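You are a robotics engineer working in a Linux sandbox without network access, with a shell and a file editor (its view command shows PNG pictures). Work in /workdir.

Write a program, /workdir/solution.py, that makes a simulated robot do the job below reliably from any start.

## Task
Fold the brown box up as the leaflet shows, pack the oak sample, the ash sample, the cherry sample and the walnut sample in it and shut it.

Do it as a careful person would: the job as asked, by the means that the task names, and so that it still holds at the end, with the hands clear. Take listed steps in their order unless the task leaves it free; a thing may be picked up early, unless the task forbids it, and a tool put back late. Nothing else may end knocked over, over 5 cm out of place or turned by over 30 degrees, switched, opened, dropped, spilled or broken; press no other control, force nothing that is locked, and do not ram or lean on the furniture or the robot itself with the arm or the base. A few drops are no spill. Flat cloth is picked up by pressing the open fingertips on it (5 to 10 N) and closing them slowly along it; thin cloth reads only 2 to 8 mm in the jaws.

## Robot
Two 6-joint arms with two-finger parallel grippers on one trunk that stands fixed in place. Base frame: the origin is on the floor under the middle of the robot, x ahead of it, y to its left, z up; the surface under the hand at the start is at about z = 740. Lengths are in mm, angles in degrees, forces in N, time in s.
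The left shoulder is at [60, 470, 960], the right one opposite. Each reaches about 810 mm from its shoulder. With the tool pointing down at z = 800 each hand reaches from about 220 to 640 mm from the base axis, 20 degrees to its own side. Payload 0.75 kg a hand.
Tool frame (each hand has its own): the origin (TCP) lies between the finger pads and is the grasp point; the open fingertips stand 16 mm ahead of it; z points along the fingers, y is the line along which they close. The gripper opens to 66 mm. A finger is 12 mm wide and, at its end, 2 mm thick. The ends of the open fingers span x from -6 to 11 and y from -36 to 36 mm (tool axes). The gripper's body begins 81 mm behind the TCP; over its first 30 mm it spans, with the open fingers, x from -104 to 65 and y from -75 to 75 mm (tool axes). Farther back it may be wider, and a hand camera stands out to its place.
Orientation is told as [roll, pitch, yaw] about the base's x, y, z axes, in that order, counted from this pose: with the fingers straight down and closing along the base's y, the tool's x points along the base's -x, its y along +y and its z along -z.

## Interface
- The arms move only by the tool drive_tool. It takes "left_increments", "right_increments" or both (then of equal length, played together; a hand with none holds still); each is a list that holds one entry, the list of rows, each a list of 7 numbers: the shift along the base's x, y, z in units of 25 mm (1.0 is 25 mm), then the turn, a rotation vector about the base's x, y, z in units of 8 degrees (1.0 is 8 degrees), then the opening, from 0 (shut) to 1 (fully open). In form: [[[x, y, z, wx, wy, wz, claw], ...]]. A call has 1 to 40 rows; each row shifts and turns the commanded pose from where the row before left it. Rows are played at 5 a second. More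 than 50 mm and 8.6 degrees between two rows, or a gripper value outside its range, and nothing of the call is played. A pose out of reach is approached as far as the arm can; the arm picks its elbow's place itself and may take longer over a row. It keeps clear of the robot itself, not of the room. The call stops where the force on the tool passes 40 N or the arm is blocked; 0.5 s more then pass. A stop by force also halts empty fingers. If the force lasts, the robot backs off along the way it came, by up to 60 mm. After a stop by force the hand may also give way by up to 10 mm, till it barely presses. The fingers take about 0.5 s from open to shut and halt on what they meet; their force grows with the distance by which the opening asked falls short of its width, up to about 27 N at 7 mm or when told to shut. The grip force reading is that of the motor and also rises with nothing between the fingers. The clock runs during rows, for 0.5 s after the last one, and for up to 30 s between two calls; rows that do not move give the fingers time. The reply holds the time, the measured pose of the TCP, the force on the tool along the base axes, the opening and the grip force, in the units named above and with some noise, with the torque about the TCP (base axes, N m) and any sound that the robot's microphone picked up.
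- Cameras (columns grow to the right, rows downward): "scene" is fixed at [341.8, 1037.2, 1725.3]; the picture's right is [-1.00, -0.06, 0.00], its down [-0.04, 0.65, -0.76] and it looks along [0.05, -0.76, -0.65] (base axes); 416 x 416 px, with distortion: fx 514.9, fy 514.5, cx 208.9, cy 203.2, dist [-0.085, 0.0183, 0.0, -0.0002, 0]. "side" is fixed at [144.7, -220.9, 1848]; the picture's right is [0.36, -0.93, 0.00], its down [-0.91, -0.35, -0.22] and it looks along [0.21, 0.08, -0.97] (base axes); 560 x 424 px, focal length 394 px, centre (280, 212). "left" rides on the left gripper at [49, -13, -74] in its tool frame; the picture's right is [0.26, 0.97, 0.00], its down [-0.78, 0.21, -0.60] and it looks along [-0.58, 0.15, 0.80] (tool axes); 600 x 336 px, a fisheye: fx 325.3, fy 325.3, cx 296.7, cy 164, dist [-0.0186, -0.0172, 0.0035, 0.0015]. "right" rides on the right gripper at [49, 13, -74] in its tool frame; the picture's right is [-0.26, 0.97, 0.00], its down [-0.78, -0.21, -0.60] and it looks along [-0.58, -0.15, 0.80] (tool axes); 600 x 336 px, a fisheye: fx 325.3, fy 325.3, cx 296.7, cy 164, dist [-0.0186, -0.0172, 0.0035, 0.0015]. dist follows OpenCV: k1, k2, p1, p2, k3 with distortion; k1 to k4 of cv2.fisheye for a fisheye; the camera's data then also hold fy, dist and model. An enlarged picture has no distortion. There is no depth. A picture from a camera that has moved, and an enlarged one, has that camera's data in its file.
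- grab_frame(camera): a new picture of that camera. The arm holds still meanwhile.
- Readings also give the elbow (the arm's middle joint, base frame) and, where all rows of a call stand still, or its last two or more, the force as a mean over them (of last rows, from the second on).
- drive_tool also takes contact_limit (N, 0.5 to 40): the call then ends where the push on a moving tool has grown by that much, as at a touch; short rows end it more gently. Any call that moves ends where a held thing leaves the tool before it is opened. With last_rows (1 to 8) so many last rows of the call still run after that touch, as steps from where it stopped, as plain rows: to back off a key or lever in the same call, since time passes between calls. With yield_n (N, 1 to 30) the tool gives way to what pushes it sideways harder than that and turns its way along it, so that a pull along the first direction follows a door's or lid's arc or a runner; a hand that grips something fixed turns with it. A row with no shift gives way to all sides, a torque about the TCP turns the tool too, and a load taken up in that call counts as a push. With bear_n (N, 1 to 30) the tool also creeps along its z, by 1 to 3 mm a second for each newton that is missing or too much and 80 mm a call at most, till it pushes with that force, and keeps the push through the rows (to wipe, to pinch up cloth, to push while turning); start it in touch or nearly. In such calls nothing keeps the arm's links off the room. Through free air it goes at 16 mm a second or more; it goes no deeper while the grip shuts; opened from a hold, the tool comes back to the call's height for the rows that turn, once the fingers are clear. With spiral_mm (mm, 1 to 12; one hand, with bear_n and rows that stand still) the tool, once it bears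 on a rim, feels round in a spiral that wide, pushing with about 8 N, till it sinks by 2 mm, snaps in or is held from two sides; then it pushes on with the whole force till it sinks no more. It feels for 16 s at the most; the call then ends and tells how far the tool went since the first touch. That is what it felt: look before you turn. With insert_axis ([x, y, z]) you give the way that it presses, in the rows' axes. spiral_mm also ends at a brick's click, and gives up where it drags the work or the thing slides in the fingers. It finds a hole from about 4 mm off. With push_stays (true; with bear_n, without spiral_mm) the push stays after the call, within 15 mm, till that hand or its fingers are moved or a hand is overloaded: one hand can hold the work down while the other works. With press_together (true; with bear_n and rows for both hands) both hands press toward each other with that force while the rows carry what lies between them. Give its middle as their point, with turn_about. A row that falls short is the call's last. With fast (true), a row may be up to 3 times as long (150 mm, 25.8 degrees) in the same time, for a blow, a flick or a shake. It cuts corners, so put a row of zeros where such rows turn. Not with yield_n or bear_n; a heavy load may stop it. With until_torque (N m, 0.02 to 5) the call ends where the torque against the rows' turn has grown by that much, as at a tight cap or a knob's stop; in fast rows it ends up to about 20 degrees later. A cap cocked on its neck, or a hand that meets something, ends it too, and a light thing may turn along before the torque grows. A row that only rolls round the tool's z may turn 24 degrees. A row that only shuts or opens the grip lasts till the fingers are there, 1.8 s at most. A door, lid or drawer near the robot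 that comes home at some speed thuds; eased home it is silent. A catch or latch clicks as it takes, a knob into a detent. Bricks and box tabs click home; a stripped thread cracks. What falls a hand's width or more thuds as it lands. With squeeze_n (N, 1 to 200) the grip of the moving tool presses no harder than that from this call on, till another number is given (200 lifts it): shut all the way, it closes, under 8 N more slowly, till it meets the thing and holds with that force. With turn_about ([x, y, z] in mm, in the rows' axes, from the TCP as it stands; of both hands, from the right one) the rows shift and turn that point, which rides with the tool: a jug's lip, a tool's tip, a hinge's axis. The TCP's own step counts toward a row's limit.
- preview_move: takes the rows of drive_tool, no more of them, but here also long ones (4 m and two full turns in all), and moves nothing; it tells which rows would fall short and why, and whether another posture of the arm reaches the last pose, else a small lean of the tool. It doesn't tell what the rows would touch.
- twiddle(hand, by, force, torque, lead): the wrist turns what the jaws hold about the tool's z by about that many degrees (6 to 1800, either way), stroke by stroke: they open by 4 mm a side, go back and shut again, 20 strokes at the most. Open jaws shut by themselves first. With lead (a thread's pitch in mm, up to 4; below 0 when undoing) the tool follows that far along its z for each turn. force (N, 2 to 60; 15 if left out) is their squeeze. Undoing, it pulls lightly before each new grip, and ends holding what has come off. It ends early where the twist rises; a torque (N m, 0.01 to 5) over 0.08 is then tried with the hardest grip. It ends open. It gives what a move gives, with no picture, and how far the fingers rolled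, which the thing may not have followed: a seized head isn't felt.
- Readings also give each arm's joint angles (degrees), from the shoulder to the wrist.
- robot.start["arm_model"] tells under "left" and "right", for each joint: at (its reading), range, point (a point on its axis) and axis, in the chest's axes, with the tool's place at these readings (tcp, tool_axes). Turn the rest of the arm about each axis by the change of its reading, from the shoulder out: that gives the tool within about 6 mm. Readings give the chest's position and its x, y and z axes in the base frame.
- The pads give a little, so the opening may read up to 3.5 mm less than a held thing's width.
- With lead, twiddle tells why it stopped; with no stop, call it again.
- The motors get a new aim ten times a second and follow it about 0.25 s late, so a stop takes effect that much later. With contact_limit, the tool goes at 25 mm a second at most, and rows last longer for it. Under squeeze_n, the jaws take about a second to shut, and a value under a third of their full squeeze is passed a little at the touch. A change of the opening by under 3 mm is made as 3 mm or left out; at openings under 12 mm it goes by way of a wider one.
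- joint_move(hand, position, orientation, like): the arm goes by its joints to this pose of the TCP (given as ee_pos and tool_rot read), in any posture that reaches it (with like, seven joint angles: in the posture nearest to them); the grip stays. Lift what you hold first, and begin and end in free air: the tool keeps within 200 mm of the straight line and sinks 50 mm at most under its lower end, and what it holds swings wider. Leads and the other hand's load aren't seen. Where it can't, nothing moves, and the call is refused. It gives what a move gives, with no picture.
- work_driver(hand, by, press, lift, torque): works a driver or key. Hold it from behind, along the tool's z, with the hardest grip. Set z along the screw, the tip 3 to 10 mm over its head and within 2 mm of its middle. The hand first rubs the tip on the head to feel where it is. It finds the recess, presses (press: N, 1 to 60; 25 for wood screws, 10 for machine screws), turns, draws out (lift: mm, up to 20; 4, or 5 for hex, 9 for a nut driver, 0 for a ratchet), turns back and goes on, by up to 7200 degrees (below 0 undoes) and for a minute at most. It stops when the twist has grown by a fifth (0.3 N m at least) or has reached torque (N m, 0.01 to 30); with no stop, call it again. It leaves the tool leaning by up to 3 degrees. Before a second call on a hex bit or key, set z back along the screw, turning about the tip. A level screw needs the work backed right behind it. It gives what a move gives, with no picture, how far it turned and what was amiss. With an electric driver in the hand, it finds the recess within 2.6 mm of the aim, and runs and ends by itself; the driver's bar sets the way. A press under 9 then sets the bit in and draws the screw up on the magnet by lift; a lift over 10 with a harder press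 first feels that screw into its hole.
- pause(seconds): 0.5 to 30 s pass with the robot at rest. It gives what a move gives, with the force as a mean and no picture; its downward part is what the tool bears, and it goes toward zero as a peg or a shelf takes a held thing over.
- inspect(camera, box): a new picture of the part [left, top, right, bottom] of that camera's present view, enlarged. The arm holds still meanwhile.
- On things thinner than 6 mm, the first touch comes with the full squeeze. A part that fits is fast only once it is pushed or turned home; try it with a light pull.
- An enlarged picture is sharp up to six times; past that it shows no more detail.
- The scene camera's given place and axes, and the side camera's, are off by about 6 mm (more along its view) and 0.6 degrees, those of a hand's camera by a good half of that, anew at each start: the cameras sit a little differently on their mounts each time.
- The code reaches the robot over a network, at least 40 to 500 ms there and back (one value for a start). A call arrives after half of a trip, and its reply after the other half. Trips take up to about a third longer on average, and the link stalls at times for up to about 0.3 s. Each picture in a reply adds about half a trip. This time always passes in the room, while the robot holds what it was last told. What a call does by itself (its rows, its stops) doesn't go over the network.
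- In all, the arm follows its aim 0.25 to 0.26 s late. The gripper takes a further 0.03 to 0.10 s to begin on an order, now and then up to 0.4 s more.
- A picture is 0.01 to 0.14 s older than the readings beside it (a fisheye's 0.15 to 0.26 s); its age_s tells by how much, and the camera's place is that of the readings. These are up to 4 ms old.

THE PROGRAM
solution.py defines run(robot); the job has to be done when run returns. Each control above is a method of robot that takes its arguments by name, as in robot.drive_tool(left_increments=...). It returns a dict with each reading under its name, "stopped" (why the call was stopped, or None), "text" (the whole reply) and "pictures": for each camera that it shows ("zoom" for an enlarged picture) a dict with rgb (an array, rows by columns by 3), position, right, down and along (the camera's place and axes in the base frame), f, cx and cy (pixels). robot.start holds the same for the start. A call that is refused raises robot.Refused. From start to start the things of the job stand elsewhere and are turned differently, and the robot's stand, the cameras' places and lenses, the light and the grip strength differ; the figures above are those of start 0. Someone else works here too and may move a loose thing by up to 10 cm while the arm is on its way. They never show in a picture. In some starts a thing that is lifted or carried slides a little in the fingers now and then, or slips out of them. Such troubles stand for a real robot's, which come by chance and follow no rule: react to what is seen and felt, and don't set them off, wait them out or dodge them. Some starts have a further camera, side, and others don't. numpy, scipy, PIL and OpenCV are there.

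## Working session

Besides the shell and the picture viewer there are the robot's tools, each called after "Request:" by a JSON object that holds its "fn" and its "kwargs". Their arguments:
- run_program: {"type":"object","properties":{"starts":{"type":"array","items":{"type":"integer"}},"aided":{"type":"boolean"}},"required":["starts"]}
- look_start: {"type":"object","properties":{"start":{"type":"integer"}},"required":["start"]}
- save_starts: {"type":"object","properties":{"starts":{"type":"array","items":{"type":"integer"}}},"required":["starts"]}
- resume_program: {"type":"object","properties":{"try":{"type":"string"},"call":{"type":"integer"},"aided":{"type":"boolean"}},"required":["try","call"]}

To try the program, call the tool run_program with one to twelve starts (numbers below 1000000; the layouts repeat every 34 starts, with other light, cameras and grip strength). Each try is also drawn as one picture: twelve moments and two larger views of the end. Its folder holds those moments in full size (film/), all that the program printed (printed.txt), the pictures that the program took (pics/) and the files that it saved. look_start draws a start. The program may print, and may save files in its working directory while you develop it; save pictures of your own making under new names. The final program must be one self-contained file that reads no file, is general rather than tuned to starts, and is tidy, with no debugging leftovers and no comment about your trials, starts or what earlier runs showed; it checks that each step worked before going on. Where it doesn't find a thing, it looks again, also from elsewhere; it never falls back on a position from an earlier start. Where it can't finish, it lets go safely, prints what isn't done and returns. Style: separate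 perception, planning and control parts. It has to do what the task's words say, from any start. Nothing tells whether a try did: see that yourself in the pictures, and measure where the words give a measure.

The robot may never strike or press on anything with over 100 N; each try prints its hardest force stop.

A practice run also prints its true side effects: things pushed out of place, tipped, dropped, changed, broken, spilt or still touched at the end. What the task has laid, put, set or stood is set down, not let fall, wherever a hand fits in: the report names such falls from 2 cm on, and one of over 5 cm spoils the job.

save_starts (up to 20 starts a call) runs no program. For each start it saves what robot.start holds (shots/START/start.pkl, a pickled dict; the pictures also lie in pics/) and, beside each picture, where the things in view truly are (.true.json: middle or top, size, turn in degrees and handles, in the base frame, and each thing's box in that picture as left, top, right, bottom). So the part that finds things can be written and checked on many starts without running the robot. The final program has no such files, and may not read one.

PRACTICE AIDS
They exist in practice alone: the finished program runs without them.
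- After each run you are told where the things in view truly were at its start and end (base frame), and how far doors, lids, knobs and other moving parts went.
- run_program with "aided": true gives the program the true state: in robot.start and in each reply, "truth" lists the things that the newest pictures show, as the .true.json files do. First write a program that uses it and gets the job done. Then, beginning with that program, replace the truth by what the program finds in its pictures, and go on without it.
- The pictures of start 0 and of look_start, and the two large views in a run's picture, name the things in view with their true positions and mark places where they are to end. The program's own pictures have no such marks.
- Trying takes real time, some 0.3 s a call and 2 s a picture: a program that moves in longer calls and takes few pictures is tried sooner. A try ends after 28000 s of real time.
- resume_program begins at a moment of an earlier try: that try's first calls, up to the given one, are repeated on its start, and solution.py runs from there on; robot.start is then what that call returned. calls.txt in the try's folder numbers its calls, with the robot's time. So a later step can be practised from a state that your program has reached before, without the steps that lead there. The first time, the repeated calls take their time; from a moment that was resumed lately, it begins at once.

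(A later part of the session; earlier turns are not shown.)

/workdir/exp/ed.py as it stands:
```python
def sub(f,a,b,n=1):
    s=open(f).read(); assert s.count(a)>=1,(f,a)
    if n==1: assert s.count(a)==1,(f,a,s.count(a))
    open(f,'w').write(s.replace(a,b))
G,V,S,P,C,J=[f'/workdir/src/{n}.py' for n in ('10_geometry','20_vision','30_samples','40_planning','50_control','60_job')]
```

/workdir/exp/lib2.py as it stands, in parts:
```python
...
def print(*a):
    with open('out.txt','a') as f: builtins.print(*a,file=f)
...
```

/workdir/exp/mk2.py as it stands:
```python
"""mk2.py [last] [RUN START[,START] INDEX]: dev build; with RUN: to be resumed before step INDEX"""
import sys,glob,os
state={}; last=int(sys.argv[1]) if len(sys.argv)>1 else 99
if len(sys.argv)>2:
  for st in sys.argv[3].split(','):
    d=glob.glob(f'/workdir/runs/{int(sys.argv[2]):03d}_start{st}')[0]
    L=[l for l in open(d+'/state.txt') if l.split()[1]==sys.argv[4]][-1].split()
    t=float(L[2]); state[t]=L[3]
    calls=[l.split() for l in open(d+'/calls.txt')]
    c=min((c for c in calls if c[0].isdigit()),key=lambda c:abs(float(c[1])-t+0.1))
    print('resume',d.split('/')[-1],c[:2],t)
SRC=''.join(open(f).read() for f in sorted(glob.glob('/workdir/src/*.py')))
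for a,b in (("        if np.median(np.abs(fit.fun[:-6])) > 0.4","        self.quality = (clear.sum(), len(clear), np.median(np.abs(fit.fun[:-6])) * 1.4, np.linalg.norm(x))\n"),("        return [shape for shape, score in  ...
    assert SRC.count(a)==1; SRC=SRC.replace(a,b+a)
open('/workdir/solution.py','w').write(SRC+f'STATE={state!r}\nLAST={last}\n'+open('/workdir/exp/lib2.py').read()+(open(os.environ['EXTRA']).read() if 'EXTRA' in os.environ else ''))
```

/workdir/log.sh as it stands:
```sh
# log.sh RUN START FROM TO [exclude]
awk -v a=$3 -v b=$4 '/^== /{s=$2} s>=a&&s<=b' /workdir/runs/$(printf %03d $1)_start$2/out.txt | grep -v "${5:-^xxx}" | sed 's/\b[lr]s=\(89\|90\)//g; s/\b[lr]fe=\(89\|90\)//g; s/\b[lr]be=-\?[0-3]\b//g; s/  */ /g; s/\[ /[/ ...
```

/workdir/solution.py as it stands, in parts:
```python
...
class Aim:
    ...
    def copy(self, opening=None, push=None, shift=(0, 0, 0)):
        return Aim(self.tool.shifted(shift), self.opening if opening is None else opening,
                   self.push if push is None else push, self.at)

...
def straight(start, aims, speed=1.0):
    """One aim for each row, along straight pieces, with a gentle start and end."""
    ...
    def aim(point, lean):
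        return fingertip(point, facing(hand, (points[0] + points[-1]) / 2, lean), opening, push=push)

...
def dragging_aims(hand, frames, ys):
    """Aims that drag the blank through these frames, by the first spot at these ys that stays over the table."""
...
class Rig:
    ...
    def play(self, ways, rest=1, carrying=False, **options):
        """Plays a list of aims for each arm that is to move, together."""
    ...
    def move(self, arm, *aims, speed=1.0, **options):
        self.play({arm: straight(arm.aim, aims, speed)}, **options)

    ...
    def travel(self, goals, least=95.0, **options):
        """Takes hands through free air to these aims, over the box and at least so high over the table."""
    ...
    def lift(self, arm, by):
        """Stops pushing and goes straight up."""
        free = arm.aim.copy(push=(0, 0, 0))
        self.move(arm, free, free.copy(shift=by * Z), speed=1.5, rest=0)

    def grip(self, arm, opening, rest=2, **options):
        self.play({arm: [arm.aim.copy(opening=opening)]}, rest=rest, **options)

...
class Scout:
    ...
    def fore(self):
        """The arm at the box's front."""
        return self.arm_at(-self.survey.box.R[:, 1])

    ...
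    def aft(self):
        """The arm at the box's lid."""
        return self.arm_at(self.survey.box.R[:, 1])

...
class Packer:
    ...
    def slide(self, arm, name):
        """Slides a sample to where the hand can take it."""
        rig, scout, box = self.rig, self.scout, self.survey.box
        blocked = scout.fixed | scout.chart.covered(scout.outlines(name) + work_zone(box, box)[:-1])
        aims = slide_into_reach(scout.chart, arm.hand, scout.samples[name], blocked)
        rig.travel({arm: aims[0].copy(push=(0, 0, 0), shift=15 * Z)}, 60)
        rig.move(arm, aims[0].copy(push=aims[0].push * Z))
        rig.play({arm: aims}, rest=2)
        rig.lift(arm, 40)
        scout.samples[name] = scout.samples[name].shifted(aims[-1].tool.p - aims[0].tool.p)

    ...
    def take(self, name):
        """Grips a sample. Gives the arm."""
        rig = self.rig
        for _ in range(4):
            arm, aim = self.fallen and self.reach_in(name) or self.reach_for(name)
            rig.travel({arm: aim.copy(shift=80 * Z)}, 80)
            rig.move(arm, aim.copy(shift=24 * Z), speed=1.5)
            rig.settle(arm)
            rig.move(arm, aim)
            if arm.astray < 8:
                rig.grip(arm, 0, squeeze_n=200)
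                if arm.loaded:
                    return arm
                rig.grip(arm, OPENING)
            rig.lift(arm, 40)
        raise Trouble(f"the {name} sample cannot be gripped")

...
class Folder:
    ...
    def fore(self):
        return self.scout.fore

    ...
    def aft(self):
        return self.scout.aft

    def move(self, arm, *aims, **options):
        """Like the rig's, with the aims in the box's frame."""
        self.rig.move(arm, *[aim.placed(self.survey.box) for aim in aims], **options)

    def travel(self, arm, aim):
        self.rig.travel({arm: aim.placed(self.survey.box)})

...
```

```bash
cd /workdir; cp solution.py solution_run87.py; d=runs/087_start371583; ls $d $d/pics | head -120 | tr '\n' ' '; sed -n 20,60p $d/calls.txt | tr '\n' ';'; ./log.sh 86 876789 1 2 "missing\|seek" | cut -c1-170 | head -50
```

```text
runs/087_start371583: calls.txt film film.png pics printed.txt solution.py  runs/087_start371583/pics: 000_left.json 000_left.png 000_right.json 000_right.png 000_scene.json 000_scene.png 000_side.json 000_side.png 001_scene.json 001_scene.png 002_side.json 002_side.png 004_left.json 004_left.png 005_right.json 005_right.png 008_left.json 008_left.png 009_right.json 009_right.png 012_left.json 012_left.png 013_right.json 013_right.png 015_left.json 015_left.png 016_right.json 016_right.png 019_left.json 019_left.png 020_right.json 020_right.png 023_left.json 023_left.png 024_right.json 024_right.png 025_scene.json 025_scene.png 026_side.json 026_side.png 028_left.json 028_left.png 043_right.json 043_right.png 051_right.json 051_right.png 054_left.json 054_left.png 055_right.json 055_right.png 057_left.json 057_left.png 058_right.json 058_right.png 059_scene.json 059_scene.png 060_side.json 060_side.png 062_right.json 062_right.png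 070_right.json 070_right.png 073_left.json 073_left.png 074_right.json 074_right.png 076_left.json 076_left.png 077_right.json 077_right.png 078_scene.json 078_scene.png 079_side.json 079_side.png 081_right.json 081_right.png 089_right.json 089_right.png 092_right.json 092_right.png 108_left.json 108_left.png 109_right.json 109_right.png 111_left.json 111_left.png 112_right.json 112_right.png 114_left.json 114_left.png 116_right.json 116_right.png 117_scene.json 117_scene.png 118_side.json 118_side.png 120_right.json 120_right.png 127_right.json 127_right.png 130_right.json 130_right.png 137_right.json 137_right.png 139_right.json 139_right.png 146_right.json 146_right.png 149_right.json 149_right.png 163_left.json 20 28.4 s grab_frame;21 28.7 s grab_frame;22 29.1 s grab_frame;23 33.6 s drive_tool;24 33.9 s grab_frame;25 36.2 s drive_tool;26 38.2 s drive_tool;27 39.5 s drive_tool;28 41.0 s drive_tool;29 42.6 s drive_tool;30 45.4 s drive_tool;31 47.5 s drive_tool;32 49.9 s drive_tool;33 51.6 s drive_tool;34 54.7 s drive_tool;35 55.0 s grab_frame;36 57.6 s drive_tool;37 58.9 s drive_tool;38 62.1 s drive_tool;39 63.8 s drive_tool;40 67.2 s drive_tool;41 67.4 s grab_frame;42 71.6 s drive_tool;43 71.8 s grab_frame;44 72.2 s grab_frame;45 74.7 s drive_tool;46 74.9 s grab_frame;47 75.3 s grab_frame;48 75.6 s grab_frame;49 76.0 s grab_frame;50 79.3 s drive_tool;51 79.5 s grab_frame;52 82.1 s drive_tool;53 83.5 s drive_tool;54 86.6 s drive_tool;55 88.3 s drive_tool;56 91.7 s drive_tool;57 91.9 s grab_frame;58 97.0 s drive_tool;59 97.2 s grab_frame;60 97.6 s grab_frame;== 1 making room real 57 oak[415, 281, 750]-150/0 ash[243, -440, 750]-127/0 che[438, 440, 750]110/0 wal[539, -360, 750]47/0
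32 see_sample<reach_for L[-206 292 102] e[-1 -1 -3] F[-1 0 1] w66 B(-0,2,0) 
35 take<make_room L[-168 371 88] e[2 3 0] F[-4 -0 1] w66 B(-0,2,0) oak[415, 281, 750]-150/0 ash[243, -440, 750]-127/0 che[438, 440, 750]110/0 wal[539, -360, 750]47/0
36 take<make_room L[-172 367 31] e[-2 -0 -1] F[1 0 2] w66 B(-0,2,0) oak[415, 281, 750]-150/0 ash[243, -440, 750]-127/0 che[438, 440, 750]110/0 wal[539, -360, 750]47/0
37 settle<take L[-169 367 33] e[1 -1 1] F[-2 0 1] w66 B(-0,2,0) oak[415, 281, 750]-150/0 ash[243, -440, 750]-127/0 che[438, 440, 750]110/0 wal[539, -360, 750]47/0
39 take<make_room L[-167 366 11] e[3 -2 3] F[-0 -1 1] w66 B(-0,2,0) oak[415, 281, 750]-150/0 ash[243, -440, 750]-127/0 che[438, 440, 750]110/0 wal[539, -360, 750]47/0
40 grip<take L[-168 366 11] e[2 -2 3] F[-1 0 4] w45 B(-0,2,0) oak[416, 279, 750]-150/0 ash[243, -440, 750]-127/0 che[438, 440, 750]110/0 wal[539, -360, 750]47/0
42 make_room<attempt L[-169 366 40] e[1 -2 2] F[-0 -1 -3] w45 B(-0,2,0) 
44 put<park L[-130 476 42] e[1 -1 4] F[-4 -1 1] w45 B(-0,2,0) oak[509, 349, 781]165/1 ash[243, -440, 750]-127/0 che[438, 440, 750]110/0 wal[539, -360, 750]47/0
45 settle<set_down L[-130 476 37] e[1 -1 -1] F[1 1 0] w45 B(-0,2,0) oak[509, 348, 775]165/0 ash[243, -440, 750]-127/0 che[438, 440, 750]110/0 wal[539, -360, 750]47/0
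47 set_down<put L[-130 477 11] e[2 -1 3] F[-3 -1 16] w45 B(-0,2,0) oak[509, 348, 750]165/0 ash[243, -440, 750]-127/0 che[438, 440, 750]110/0 wal[539, -360, 750]47/0
49 grip<set_down L[-129 477 11] e[2 -1 3] F[0 -0 -1] w56 B(-0,2,0) oak[510, 348, 750]165/0 ash[243, -440, 750]-127/0 che[438, 440, 750]110/0 wal[539, -360, 750]47/0
51 lift<set_down L[-133 478 61] e[-1 1 -2] F[-0 0 -3] w56 B(-0,2,0) oak[510, 348, 750]165/0 ash[243, -440, 750]-127/0 che[438, 440, 750]110/0 wal[539, -360, 750]47/0
54 see_sample<reach_for R[71 -352 128] e[2 -0 -4] F[4 2 0] w66 B(-0,2,0) 
56 slide<reach_for R[95 -325 34] e[-2 -2 -1] F[-1 1 1] w27 B(-0,2,0) oak[510, 348, 750]165/0 ash[243, -440, 750]-127/0 che[438, 440, 750]110/0 wal[539, -360, 750]47/0
58 slide<reach_for R[97 -325 19] e[-1 -1 -1] F[-0 0 1] w27 B(-0,2,0) oak[510, 348, 750]165/0 ash[243, -440, 750]-127/0 che[438, 440, 750]110/0 wal[539, -360, 750]47/0
61 slide<reach_for R[171 -347 19] e[2 -2 -1] F[-3 -2 2] w27 B(-0,2,0) oak[510, 348, 750]165/0 ash[243, -440, 750]-127/0 che[438, 440, 750]110/0 wal[539, -360, 750]47/0
62 lift<slide R[170 -345 62] e[1 -0 2] F[-1 1 -4] w27 B(-0,2,0) oak[510, 348, 750]165/0 ash[243, -440, 750]-127/0 che[438, 440, 750]110/0 wal[539, -360, 750]47/0
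66 see_sample<reach_for R[165 -429 109] e[0 0 4] F[3 -1 -2] w66 B(-0,2,0) 
70 overview<search L[-234 480 193] e[-0 -1 -2] F[5 2 -0] w64 R[226 -194 190] e[-3 -0 -5] F[-4 -4 -1] w66 B(-0,2,0) 
72 overview<search L[-328 467 219] e[3 -1 0] F[4 2 0] w64 R[184 -279 223] e[2 1 4] F[4 3 -1] w66 B(-0,2,0) 
76 see_sample<reach_for R[71 -350 131] e[1 1 -1] F[3 2 -0] w66 B(-0,2,0) 
79 slide<reach_for R[97 -325 35] e[-1 -2 -0] F[1 -0 2] w28 B(-0,2,0) oak[510, 348, 750]165/0 ash[243, -440, 750]-127/0 che[438, 440, 750]110/0 wal[539, -360, 750]47/0
80 slide<reach_for R[98 -324 18] e[0 -1 -2] F[2 -0 7] w28 B(-0,2,0) oak[510, 348, 750]165/0 ash[243, -440, 750]-127/0 che[438, 440, 750]110/0 wal[539, -360, 750]47/0
82 slide<reach_for R[142 -300 17] e[1 0 -3] F[-5 -2 8] w28 B(-0,2,0) oak[510, 348, 750]165/0 ash[292, -445, 750]-128/0 che[438, 440, 750]110/0 wal[539, -360, 750]47/0
84 lift<slide R[142 -300 59] e[1 -0 -1] F[-2 1 -3] w28 B(-0,2,0) oak[510, 348, 750]165/0 ash[292, -445, 750]-128/0 che[438, 440, 750]110/0 wal[539, -360, 750]47/0
87 see_sample<reach_for R[138 -382 106] e[0 1 0] F[1 1 1] w63 B(-0,2,0) 
== 2 laying the blank out real 129 oak[510, 348, 750]165/0 ash[292, -445, 750]-128/0 che[438, 440, 750]110/0 wal[539, -360, 750]47/0
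92 find_box<lay_out L[-174 262 168] e[-2 -0 -0] F[-6 1 -0] w64 R[32 -144 166] e[0 -2 -2] F[-1 -3 -0] w63 B(-0,2,0) 
 see left True [202. 285. 0.1 0.5] [346.5 -119.6 -34.4] [0.3 0.1 0. ] B(-1,2,0)
 see right True [122. 234. 0.1 0.7] [346. -119.7 -34.4] [-0.5 -0.1 -0. ] B(-0,2,0)
97 drag<lay_out R[0 -78 16] e[0 2 1] F[0 1 2] w0 L[2 272 17] e[2 2 2] F[-1 1 1] w0 B(-0,2,0) 
98 drag<lay_out R[0 -83 0] e[0 -3 -3] F[-0 -1 13] w0 L[-3 273 2] e[-3 3 -1] F[1 1 13] w0 B(-0,2,0) 
102 drag<lay_out R[59 5 -0] e[0 -4 -3] F[-3 -5 6] w0 L[-150 294 2] e[-2 4 -1] F[5 0 5] w0 B(5,63,26) 
103 drag<lay_out R[61 8 18] e[2 -1 0] F[0 1 -2] w0 L[-153 290 16] e[-4 0 -2] F[3 -0 -3] w0 B(5,63,26) 
106 find_box<lay_out L[-45 268 167] e[0 2 -1] F[2 -2 -3] w66 R[-52 -151 167] e[-1 -1 -1] F[5 4 -1] w66 B(-11,-5,-10) 
 see left True [276. 385. 0.1 0.7] [385. -71.5 -8.2] [-2. 4.5 -2.2] B(1,1,0)
 see right True [219. 305. 0.2 1. ] [385. -72.1 -8.2] [0.1 -0.6 -0. ] B(1,1,0)
111 drag<lay_out R[1 -78 18] e[1 2 3] F[0 0 1] w0 L[-3 270 14] e[-3 -0 -1] F[-2 2 1] w0 B(1,1,0) 
112 drag<lay_out R[-3 -83 -0] e[-3 -3 -3] F[-0 -1 11] w0 L[-2 271 2] e[-2 1 -1] F[-3 1 14] w0 B(1,1,0) 
114 drag<lay_out R[32 -71 -0] e[-1 -3 -3] F[-8 -5 9] w0 L[-51 273 2] e[-2 0 -1] F[7 -2 6] w0 B(12,9,9) 
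116 drag<lay_out R[35 -67 19] e[1 0 1] F[4 3 -2] w0 L[-51 273 17] e[-2 -0 -1] F[0 -0 -3] w0 B(13,10,9) 
119 find_box<lay_out L[-44 266 170] e[1 -0 2] F[0 -0 -3] w66 R[-52 -151 166] e[-2 -1 -2] F[4 4 -1] w66 B(2,2,-1) 
 see left True [200. 334. 0.1 0.3] [398.1 -65.4 1.4] [1.1 0.6 -0.6] B(1,1,-0)
 see right True [216. 313. 0.2 1. ] [398.5 -65.8 1.5] [0.4 -0.4 0.1] B(1,2,-0)
```

View /workdir/runs/087_start371583/film.png

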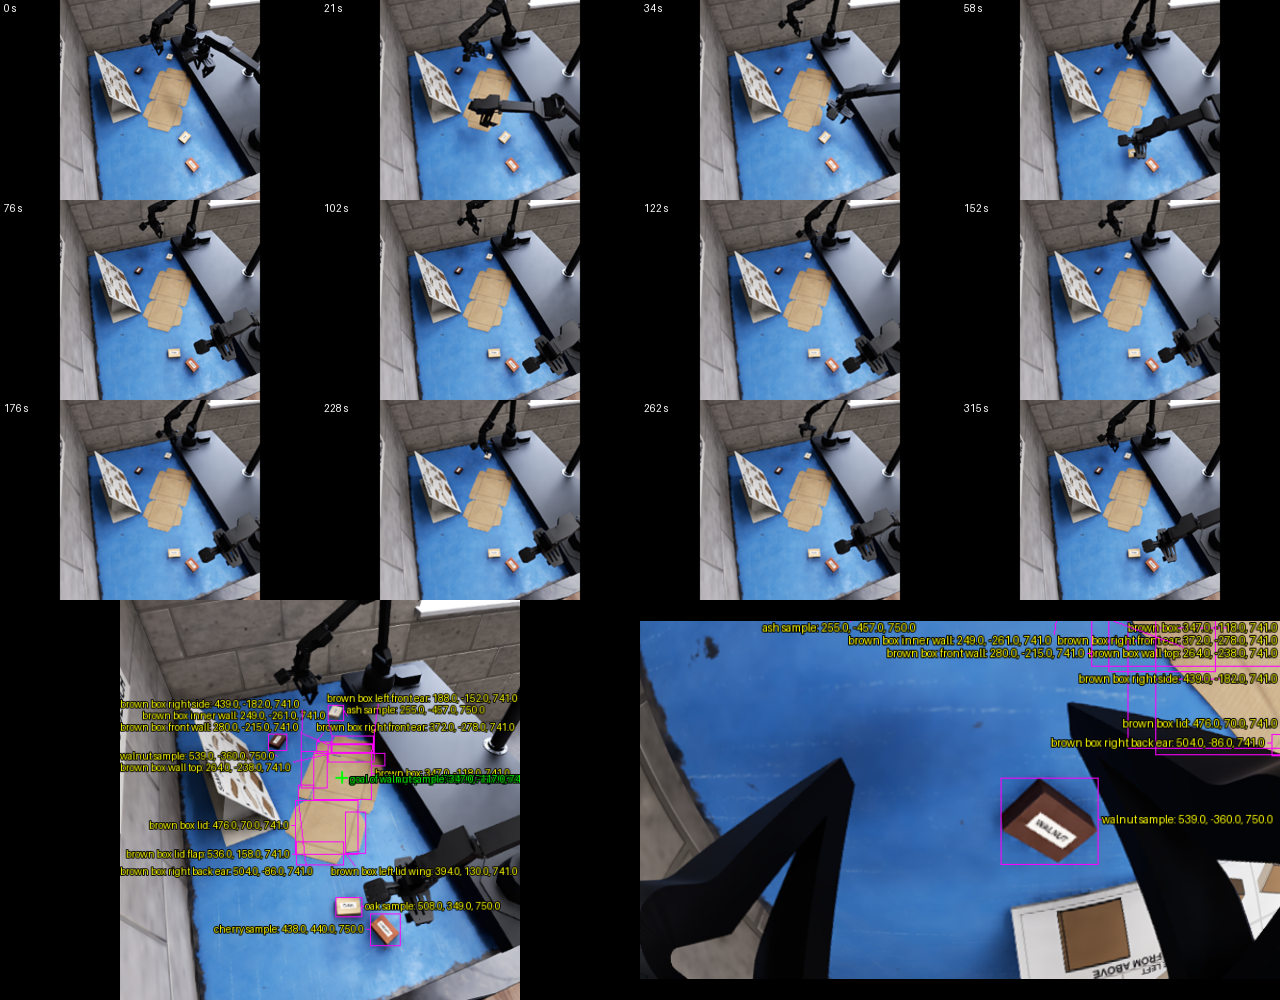

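```bash
cd /workdir; cat > /tmp/h.py <<'E'
import glob,re,numpy as np
for tag in ('drag<lay_out','slide<reach_for'):
  out=[]
  for f in sorted(glob.glob('runs/07[37]_*/out.txt')+glob.glob('runs/08[456]_*/out.txt')):
    L=[l for l in open(f) if l[0].isdigit()]
    i=0
    while i<len(L)-2:
        if all(L[i+k].split()[1]==tag for k in range(3)):
            F=[[float(m.split()[2]) for m in re.findall(r'F\[([^]]*)\]',L[i+k])] for k in range(3)]
            for a in range(len(F[0])): out.append((F[1][a]-F[0][a],F[2][a]-F[0][a],F[0][a],f[5:20]))
            i+=4 if tag[0]=='d' else 3
        else: i+=1
  A=np.array([o[:3] for o in out]); print(tag,len(A)); print(np.percentile(A,[0,2,5,10,25,50,75,90,100],axis=0).T)
  if tag[0]=='s': print([(o[0],o[1]) for o in out])
E
python3 /tmp/h.py; sed -n '/^class Aim/,/^def distance/p' src/40_planning.py
```

```text
drag<lay_out 218
[[ 4.    6.34  8.   10.   11.   13.   15.   16.   19.  ]
 [-3.    0.34  1.    2.    4.    6.   10.   12.   16.  ]
 [ 0.    1.    1.    1.    1.    2.    2.    2.    3.  ]]
slide<reach_for 75
[[-1.    0.    1.4   3.    8.5  14.   15.   17.   21.  ]
 [-5.   -4.52 -3.    0.    3.    6.    7.5  11.6  17.  ]
 [ 0.    0.    0.    0.    1.    1.    2.    2.    3.  ]]
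[(11.0, 2.0), (19.0, 7.0), (5.0, 2.0), (15.0, 7.0), (14.0, 3.0), (12.0, 5.0), (14.0, 3.0), (7.0, -1.0), (15.0, 7.0), (14.0, 10.0), (14.0, 6.0), (14.0, 3.0), (-1.0, -5.0), (11.0, 4.0), (12.0, 13.0), (13.0, 6.0), (18.0, 15.0), (3.0, -3.0), (17.0, 7.0), (15.0, 6.0), (10.0, 1.0), (14.0, 6.0), (13.0, 2.0), (6.0, 2.0), (15.0, 8.0), (0.0, 1.0), (3.0, 1.0), (9.0, 6.0), (14.0, 6.0), (12.0, 6.0), (18.0, 11.0), (14.0, 14.0), (14.0, 6.0), (3.0, 1.0), (5.0, 0.0), (8.0, 0.0), (16.0, 8.0), (14.0, 6.0), (21.0, 17.0), (19.0, 7.0), (16.0, 6.0), (14.0, 5.0), (11.0, 4.0), (0.0, -5.0), (10.0, 9.0), (5.0, 5.0), (18.0, 16.0), (17.0, 7.0), (15.0, 6.0), (8.0, 6.0), (13.0, 7.0), (12.0, 5.0), (17.0, 7.0), (14.0, 17.0), (16.0, 8.0), (15.0, 6.0), (4.0, -3.0), (16.0, 7.0), (13.0, 6.0), (14.0, 9.0), (14.0, 12.0), (15.0, 9.0), (2.0, -4.0), (17.0, 10.0), (17.0, 9.0), (2.0, -2.0), (13.0, 5.0), (15.0, 8.0), (15.0, 12.0), (17.0, 7.0), (13.0, 4.0), (0.0, 1.0), (5.0, 6.0), (6.0, 7.0), (12.0, 5.0)]
class Aim:
    """A tool pose with the opening, and a push (base axes, N) that a point of the tool is to exert."""

    def __init__(self, tool, opening, push=(0, 0, 0), at=(0, 0, TIP)):
        self.tool, self.opening = tool, float(opening)
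        self.push, self.at = np.array(push, float), np.array(at, float)

    def copy(self, opening=None, push=None, shift=(0, 0, 0)):
        return Aim(self.tool.shifted(shift), self.opening if opening is None else opening,
                   self.push if push is None else push, self.at)

    def placed(self, frame):
        """The same aim in the base frame. In a mirrored frame the two fingers change places."""
        tool, swap = frame @ self.tool, vec(1, np.sign(np.linalg.det(frame.R)), 1)
        return Aim(Pose(tool.p, tool.R * swap), self.opening, frame.R @ self.push, self.at * swap)

    def toward(self, other, t):
        tool = nudged(self.tool, t * np.r_[other.tool.p - self.tool.p, turn_between(self.tool.R, other.tool.R)])
        return Aim(tool, *(a + t * (b - a) for a, b in
                           ((self.opening, other.opening), (self.push, other.push), (self.at, other.at))))


def distance(a, b):
```

```bash
cd /workdir; python3 - <<'E'
exec(open('exp/ed.py').read())
sub(C,'''    def grip(self, arm, opening, rest=2, **options):''','''    def slide(self, ways, least=95.0):
        """Presses on a thing, going deeper until each hand feels it, and slides it along these aims."""
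        self.travel({arm: aims[0].copy(push=(0, 0, 0), shift=14 * Z) for arm, aims in ways.items()}, least)
        free, light = {arm: arm.force[2] for arm in ways}, list(ways)
        for _ in range(6):
            self.play({arm: straight(arm.aim, [ways[arm][0].copy(push=ways[arm][0].push * Z)]) for arm in light})
            light = [arm for arm in light if arm.force[2] - free[arm] < 10]
            ways = {arm: [aim.copy(shift=-2 * Z * (arm in light)) for aim in aims] for arm, aims in ways.items()}
            if not light:
                break
        self.play(ways, rest=2)
        self.play({arm: straight(arm.aim, [arm.aim.copy(push=(0, 0, 0), shift=up * Z) for up in (0, 30)], 1.5) for arm in ways})

    def grip(self, arm, opening, rest=2, **options):''')
sub(J,'''        rig, scout, box = self.rig, self.scout, self.survey.box
        blocked =''','''        scout, box = self.scout, self.survey.box
        blocked =''')
sub(J,'''        rig.travel({arm: aims[0].copy(push=(0, 0, 0), shift=15 * Z)}, 60)
        rig.move(arm, aims[0].copy(push=aims[0].push * Z))
        rig.play({arm: aims}, rest=2)
        rig.lift(arm, 40)
''','''        self.rig.slide({arm: aims}, 60)
''')
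sub(J,'''        rig = self.rig
        ways = {self.fore: dragging_aims(self.fore.hand, frames, (-30,) if self.angles else (-80, -50)),
                self.aft: dragging_aims(self.aft.hand, frames, (270, 230, 200))}
        rig.travel({arm: aims[0].copy(push=(0, 0, 0), shift=12 * Z) for arm, aims in ways.items()})
        rig.play({arm: straight(arm.aim, [aims[0].copy(push=aims[0].push * Z)]) for arm, aims in ways.items()})
        rig.play(ways, rest=2)
        rig.play({arm: straight(arm.aim, [arm.aim.copy(push=(0, 0, 0), shift=up * Z) for up in (0, 15)]) for arm in ways})
''','''        self.rig.slide({self.fore: dragging_aims(self.fore.hand, frames, (-30,) if self.angles else (-80, -50)),
                        self.aft: dragging_aims(self.aft.hand, frames, (270, 230, 200))})
''')
E
cat src/*.py > solution.py; python3 exp/unused.py; grep -n "force" exp/dry2.py | head; timeout 400 python3 exp/dry2.py 31,17,1 0-2 | grep -v "{'gap': [23]" | cut -c1-160; python3 exp/mk2.py 2; cat exp/lib2.py | sed -n '/^def run/,$p'
```

```text
unused run
undefined set()
2000 lines; over 130: []
layout 31
   moved [('oak', array([416., 280.]), array([508., 348.])), ('ash', array([ 248., -440.]), array([ 295., -458.]))]
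   time 92
layout 17
   moved [('ash', array([ 464., -336.]), array([ 496., -352.])), ('cherry', array([252., 208.]), array([420., 504.]))]
   time 113
layout 1
    slide<slide {'rleaf': -46}
    slide<slide {'rleaf': -53}
    slide<slide {'rleaf': -54}
    slide<slide {'rleaf': -55}
    slide<slide {'rleaf': -55}
    slide<slide {'rleaf': -56}
    slide<slide {'rleaf': -57}
    slide<slide {'rleaf': -58}
   moved [('oak', array([540., 252.]), array([416., 416.])), ('walnut', array([ 660., -264.]), array([ 520., -328.]))]
   time 118
def run(robot):
    t0=time.time(); first=0
    if STATE: robot.start=dict(robot.pause(seconds=0.5),pictures={})
    job=Job(robot); rig,scout,packer=job.rig,job.scout,job.packer
    if STATE:
        s=pickle.loads(zlib.decompress(base64.b64decode(STATE[min(STATE,key=lambda t:abs(t+0.8-robot.start['clock']))]))); rig.survey.__dict__.update(s['survey']); first=s['index']
        job.folder.angles=rig.survey.angles; job.folder.laid_out=s['laid_out']; rig.clicks=s['clicks']
        for h,a in rig.arms.items():
            d=s['arms'][h]; p,R,*rest=d.pop('aim'); a.__dict__.update(d); a.aim=Aim(Pose(p,R),*rest)
        scout.__dict__.update(s['scout']); packer.__dict__.update(s['packer']); scout.samples={n:Pose(*v) for n,v in s['samples'].items()}
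        scout.chart=Chart([],rig.survey); scout.chart.bare=s['bare']
    if 'hook' in globals(): hook(job)
    for index,(what,step) in enumerate(job.steps()):
        if not first<=index<=LAST: continue
        if index>first: dump(job,index)
        print(f'== {index} {what} real {time.time()-t0:.0f}',samples(rig.reply))
        try: ok=job.attempt(what,step)
        except Exception as e: ok=False; print(traceback.format_exc())
        if not ok: print('FAILED',index,what); break
        if index==0: print('offsets',scout.cameras,rig.survey.state[:6],rig.survey.state[12:18],{n:_i(p.p[:2]) for n,p in scout.samples.items()})
    r=robot.grab_frame(camera='scene')
    print(f"END real {time.time()-t0:.0f} clock {rig.reply['clock']:.0f}",angles(r),samples(r))
```

```bash
cd /workdir; for f in runs/0{58,59,65,73,77,84,85,86}_*/out.txt; do n=$(grep -c "^[0-9]* slide<reach_for" $f); s=${f#*start}; s=${s%/*}; [ $n -gt 0 ] && echo "$((s%34)):$((n/3))"; done | sort -n | tr '\n' ' '
```

```text
0:1 0:2 1:2 2:1 3:1 3:1 4:1 4:2 6:1 6:1 7:1 8:1 9:3 9:3 9:3 9:4 11:1 11:1 11:1 16:1 16:1 16:2 16:2 17:1 17:1 17:1 17:1 17:1 17:2 18:1 18:1 20:1 20:1 20:1 21:1 21:2 22:1 23:2 25:2 25:2 25:2 25:2 25:3 25:4 26:1 26:1 26:1 26:1 26:2 27:1 27:1 27:1 27:1 27:2 28:1 28:2 28:2 28:2 28:3 29:1 30:1 30:1 30:1 30:1 31:1 31:1 31:1 31:2 31:2 31:3 31:6 33:1 33:1 33:1 33:1 33:1 
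```

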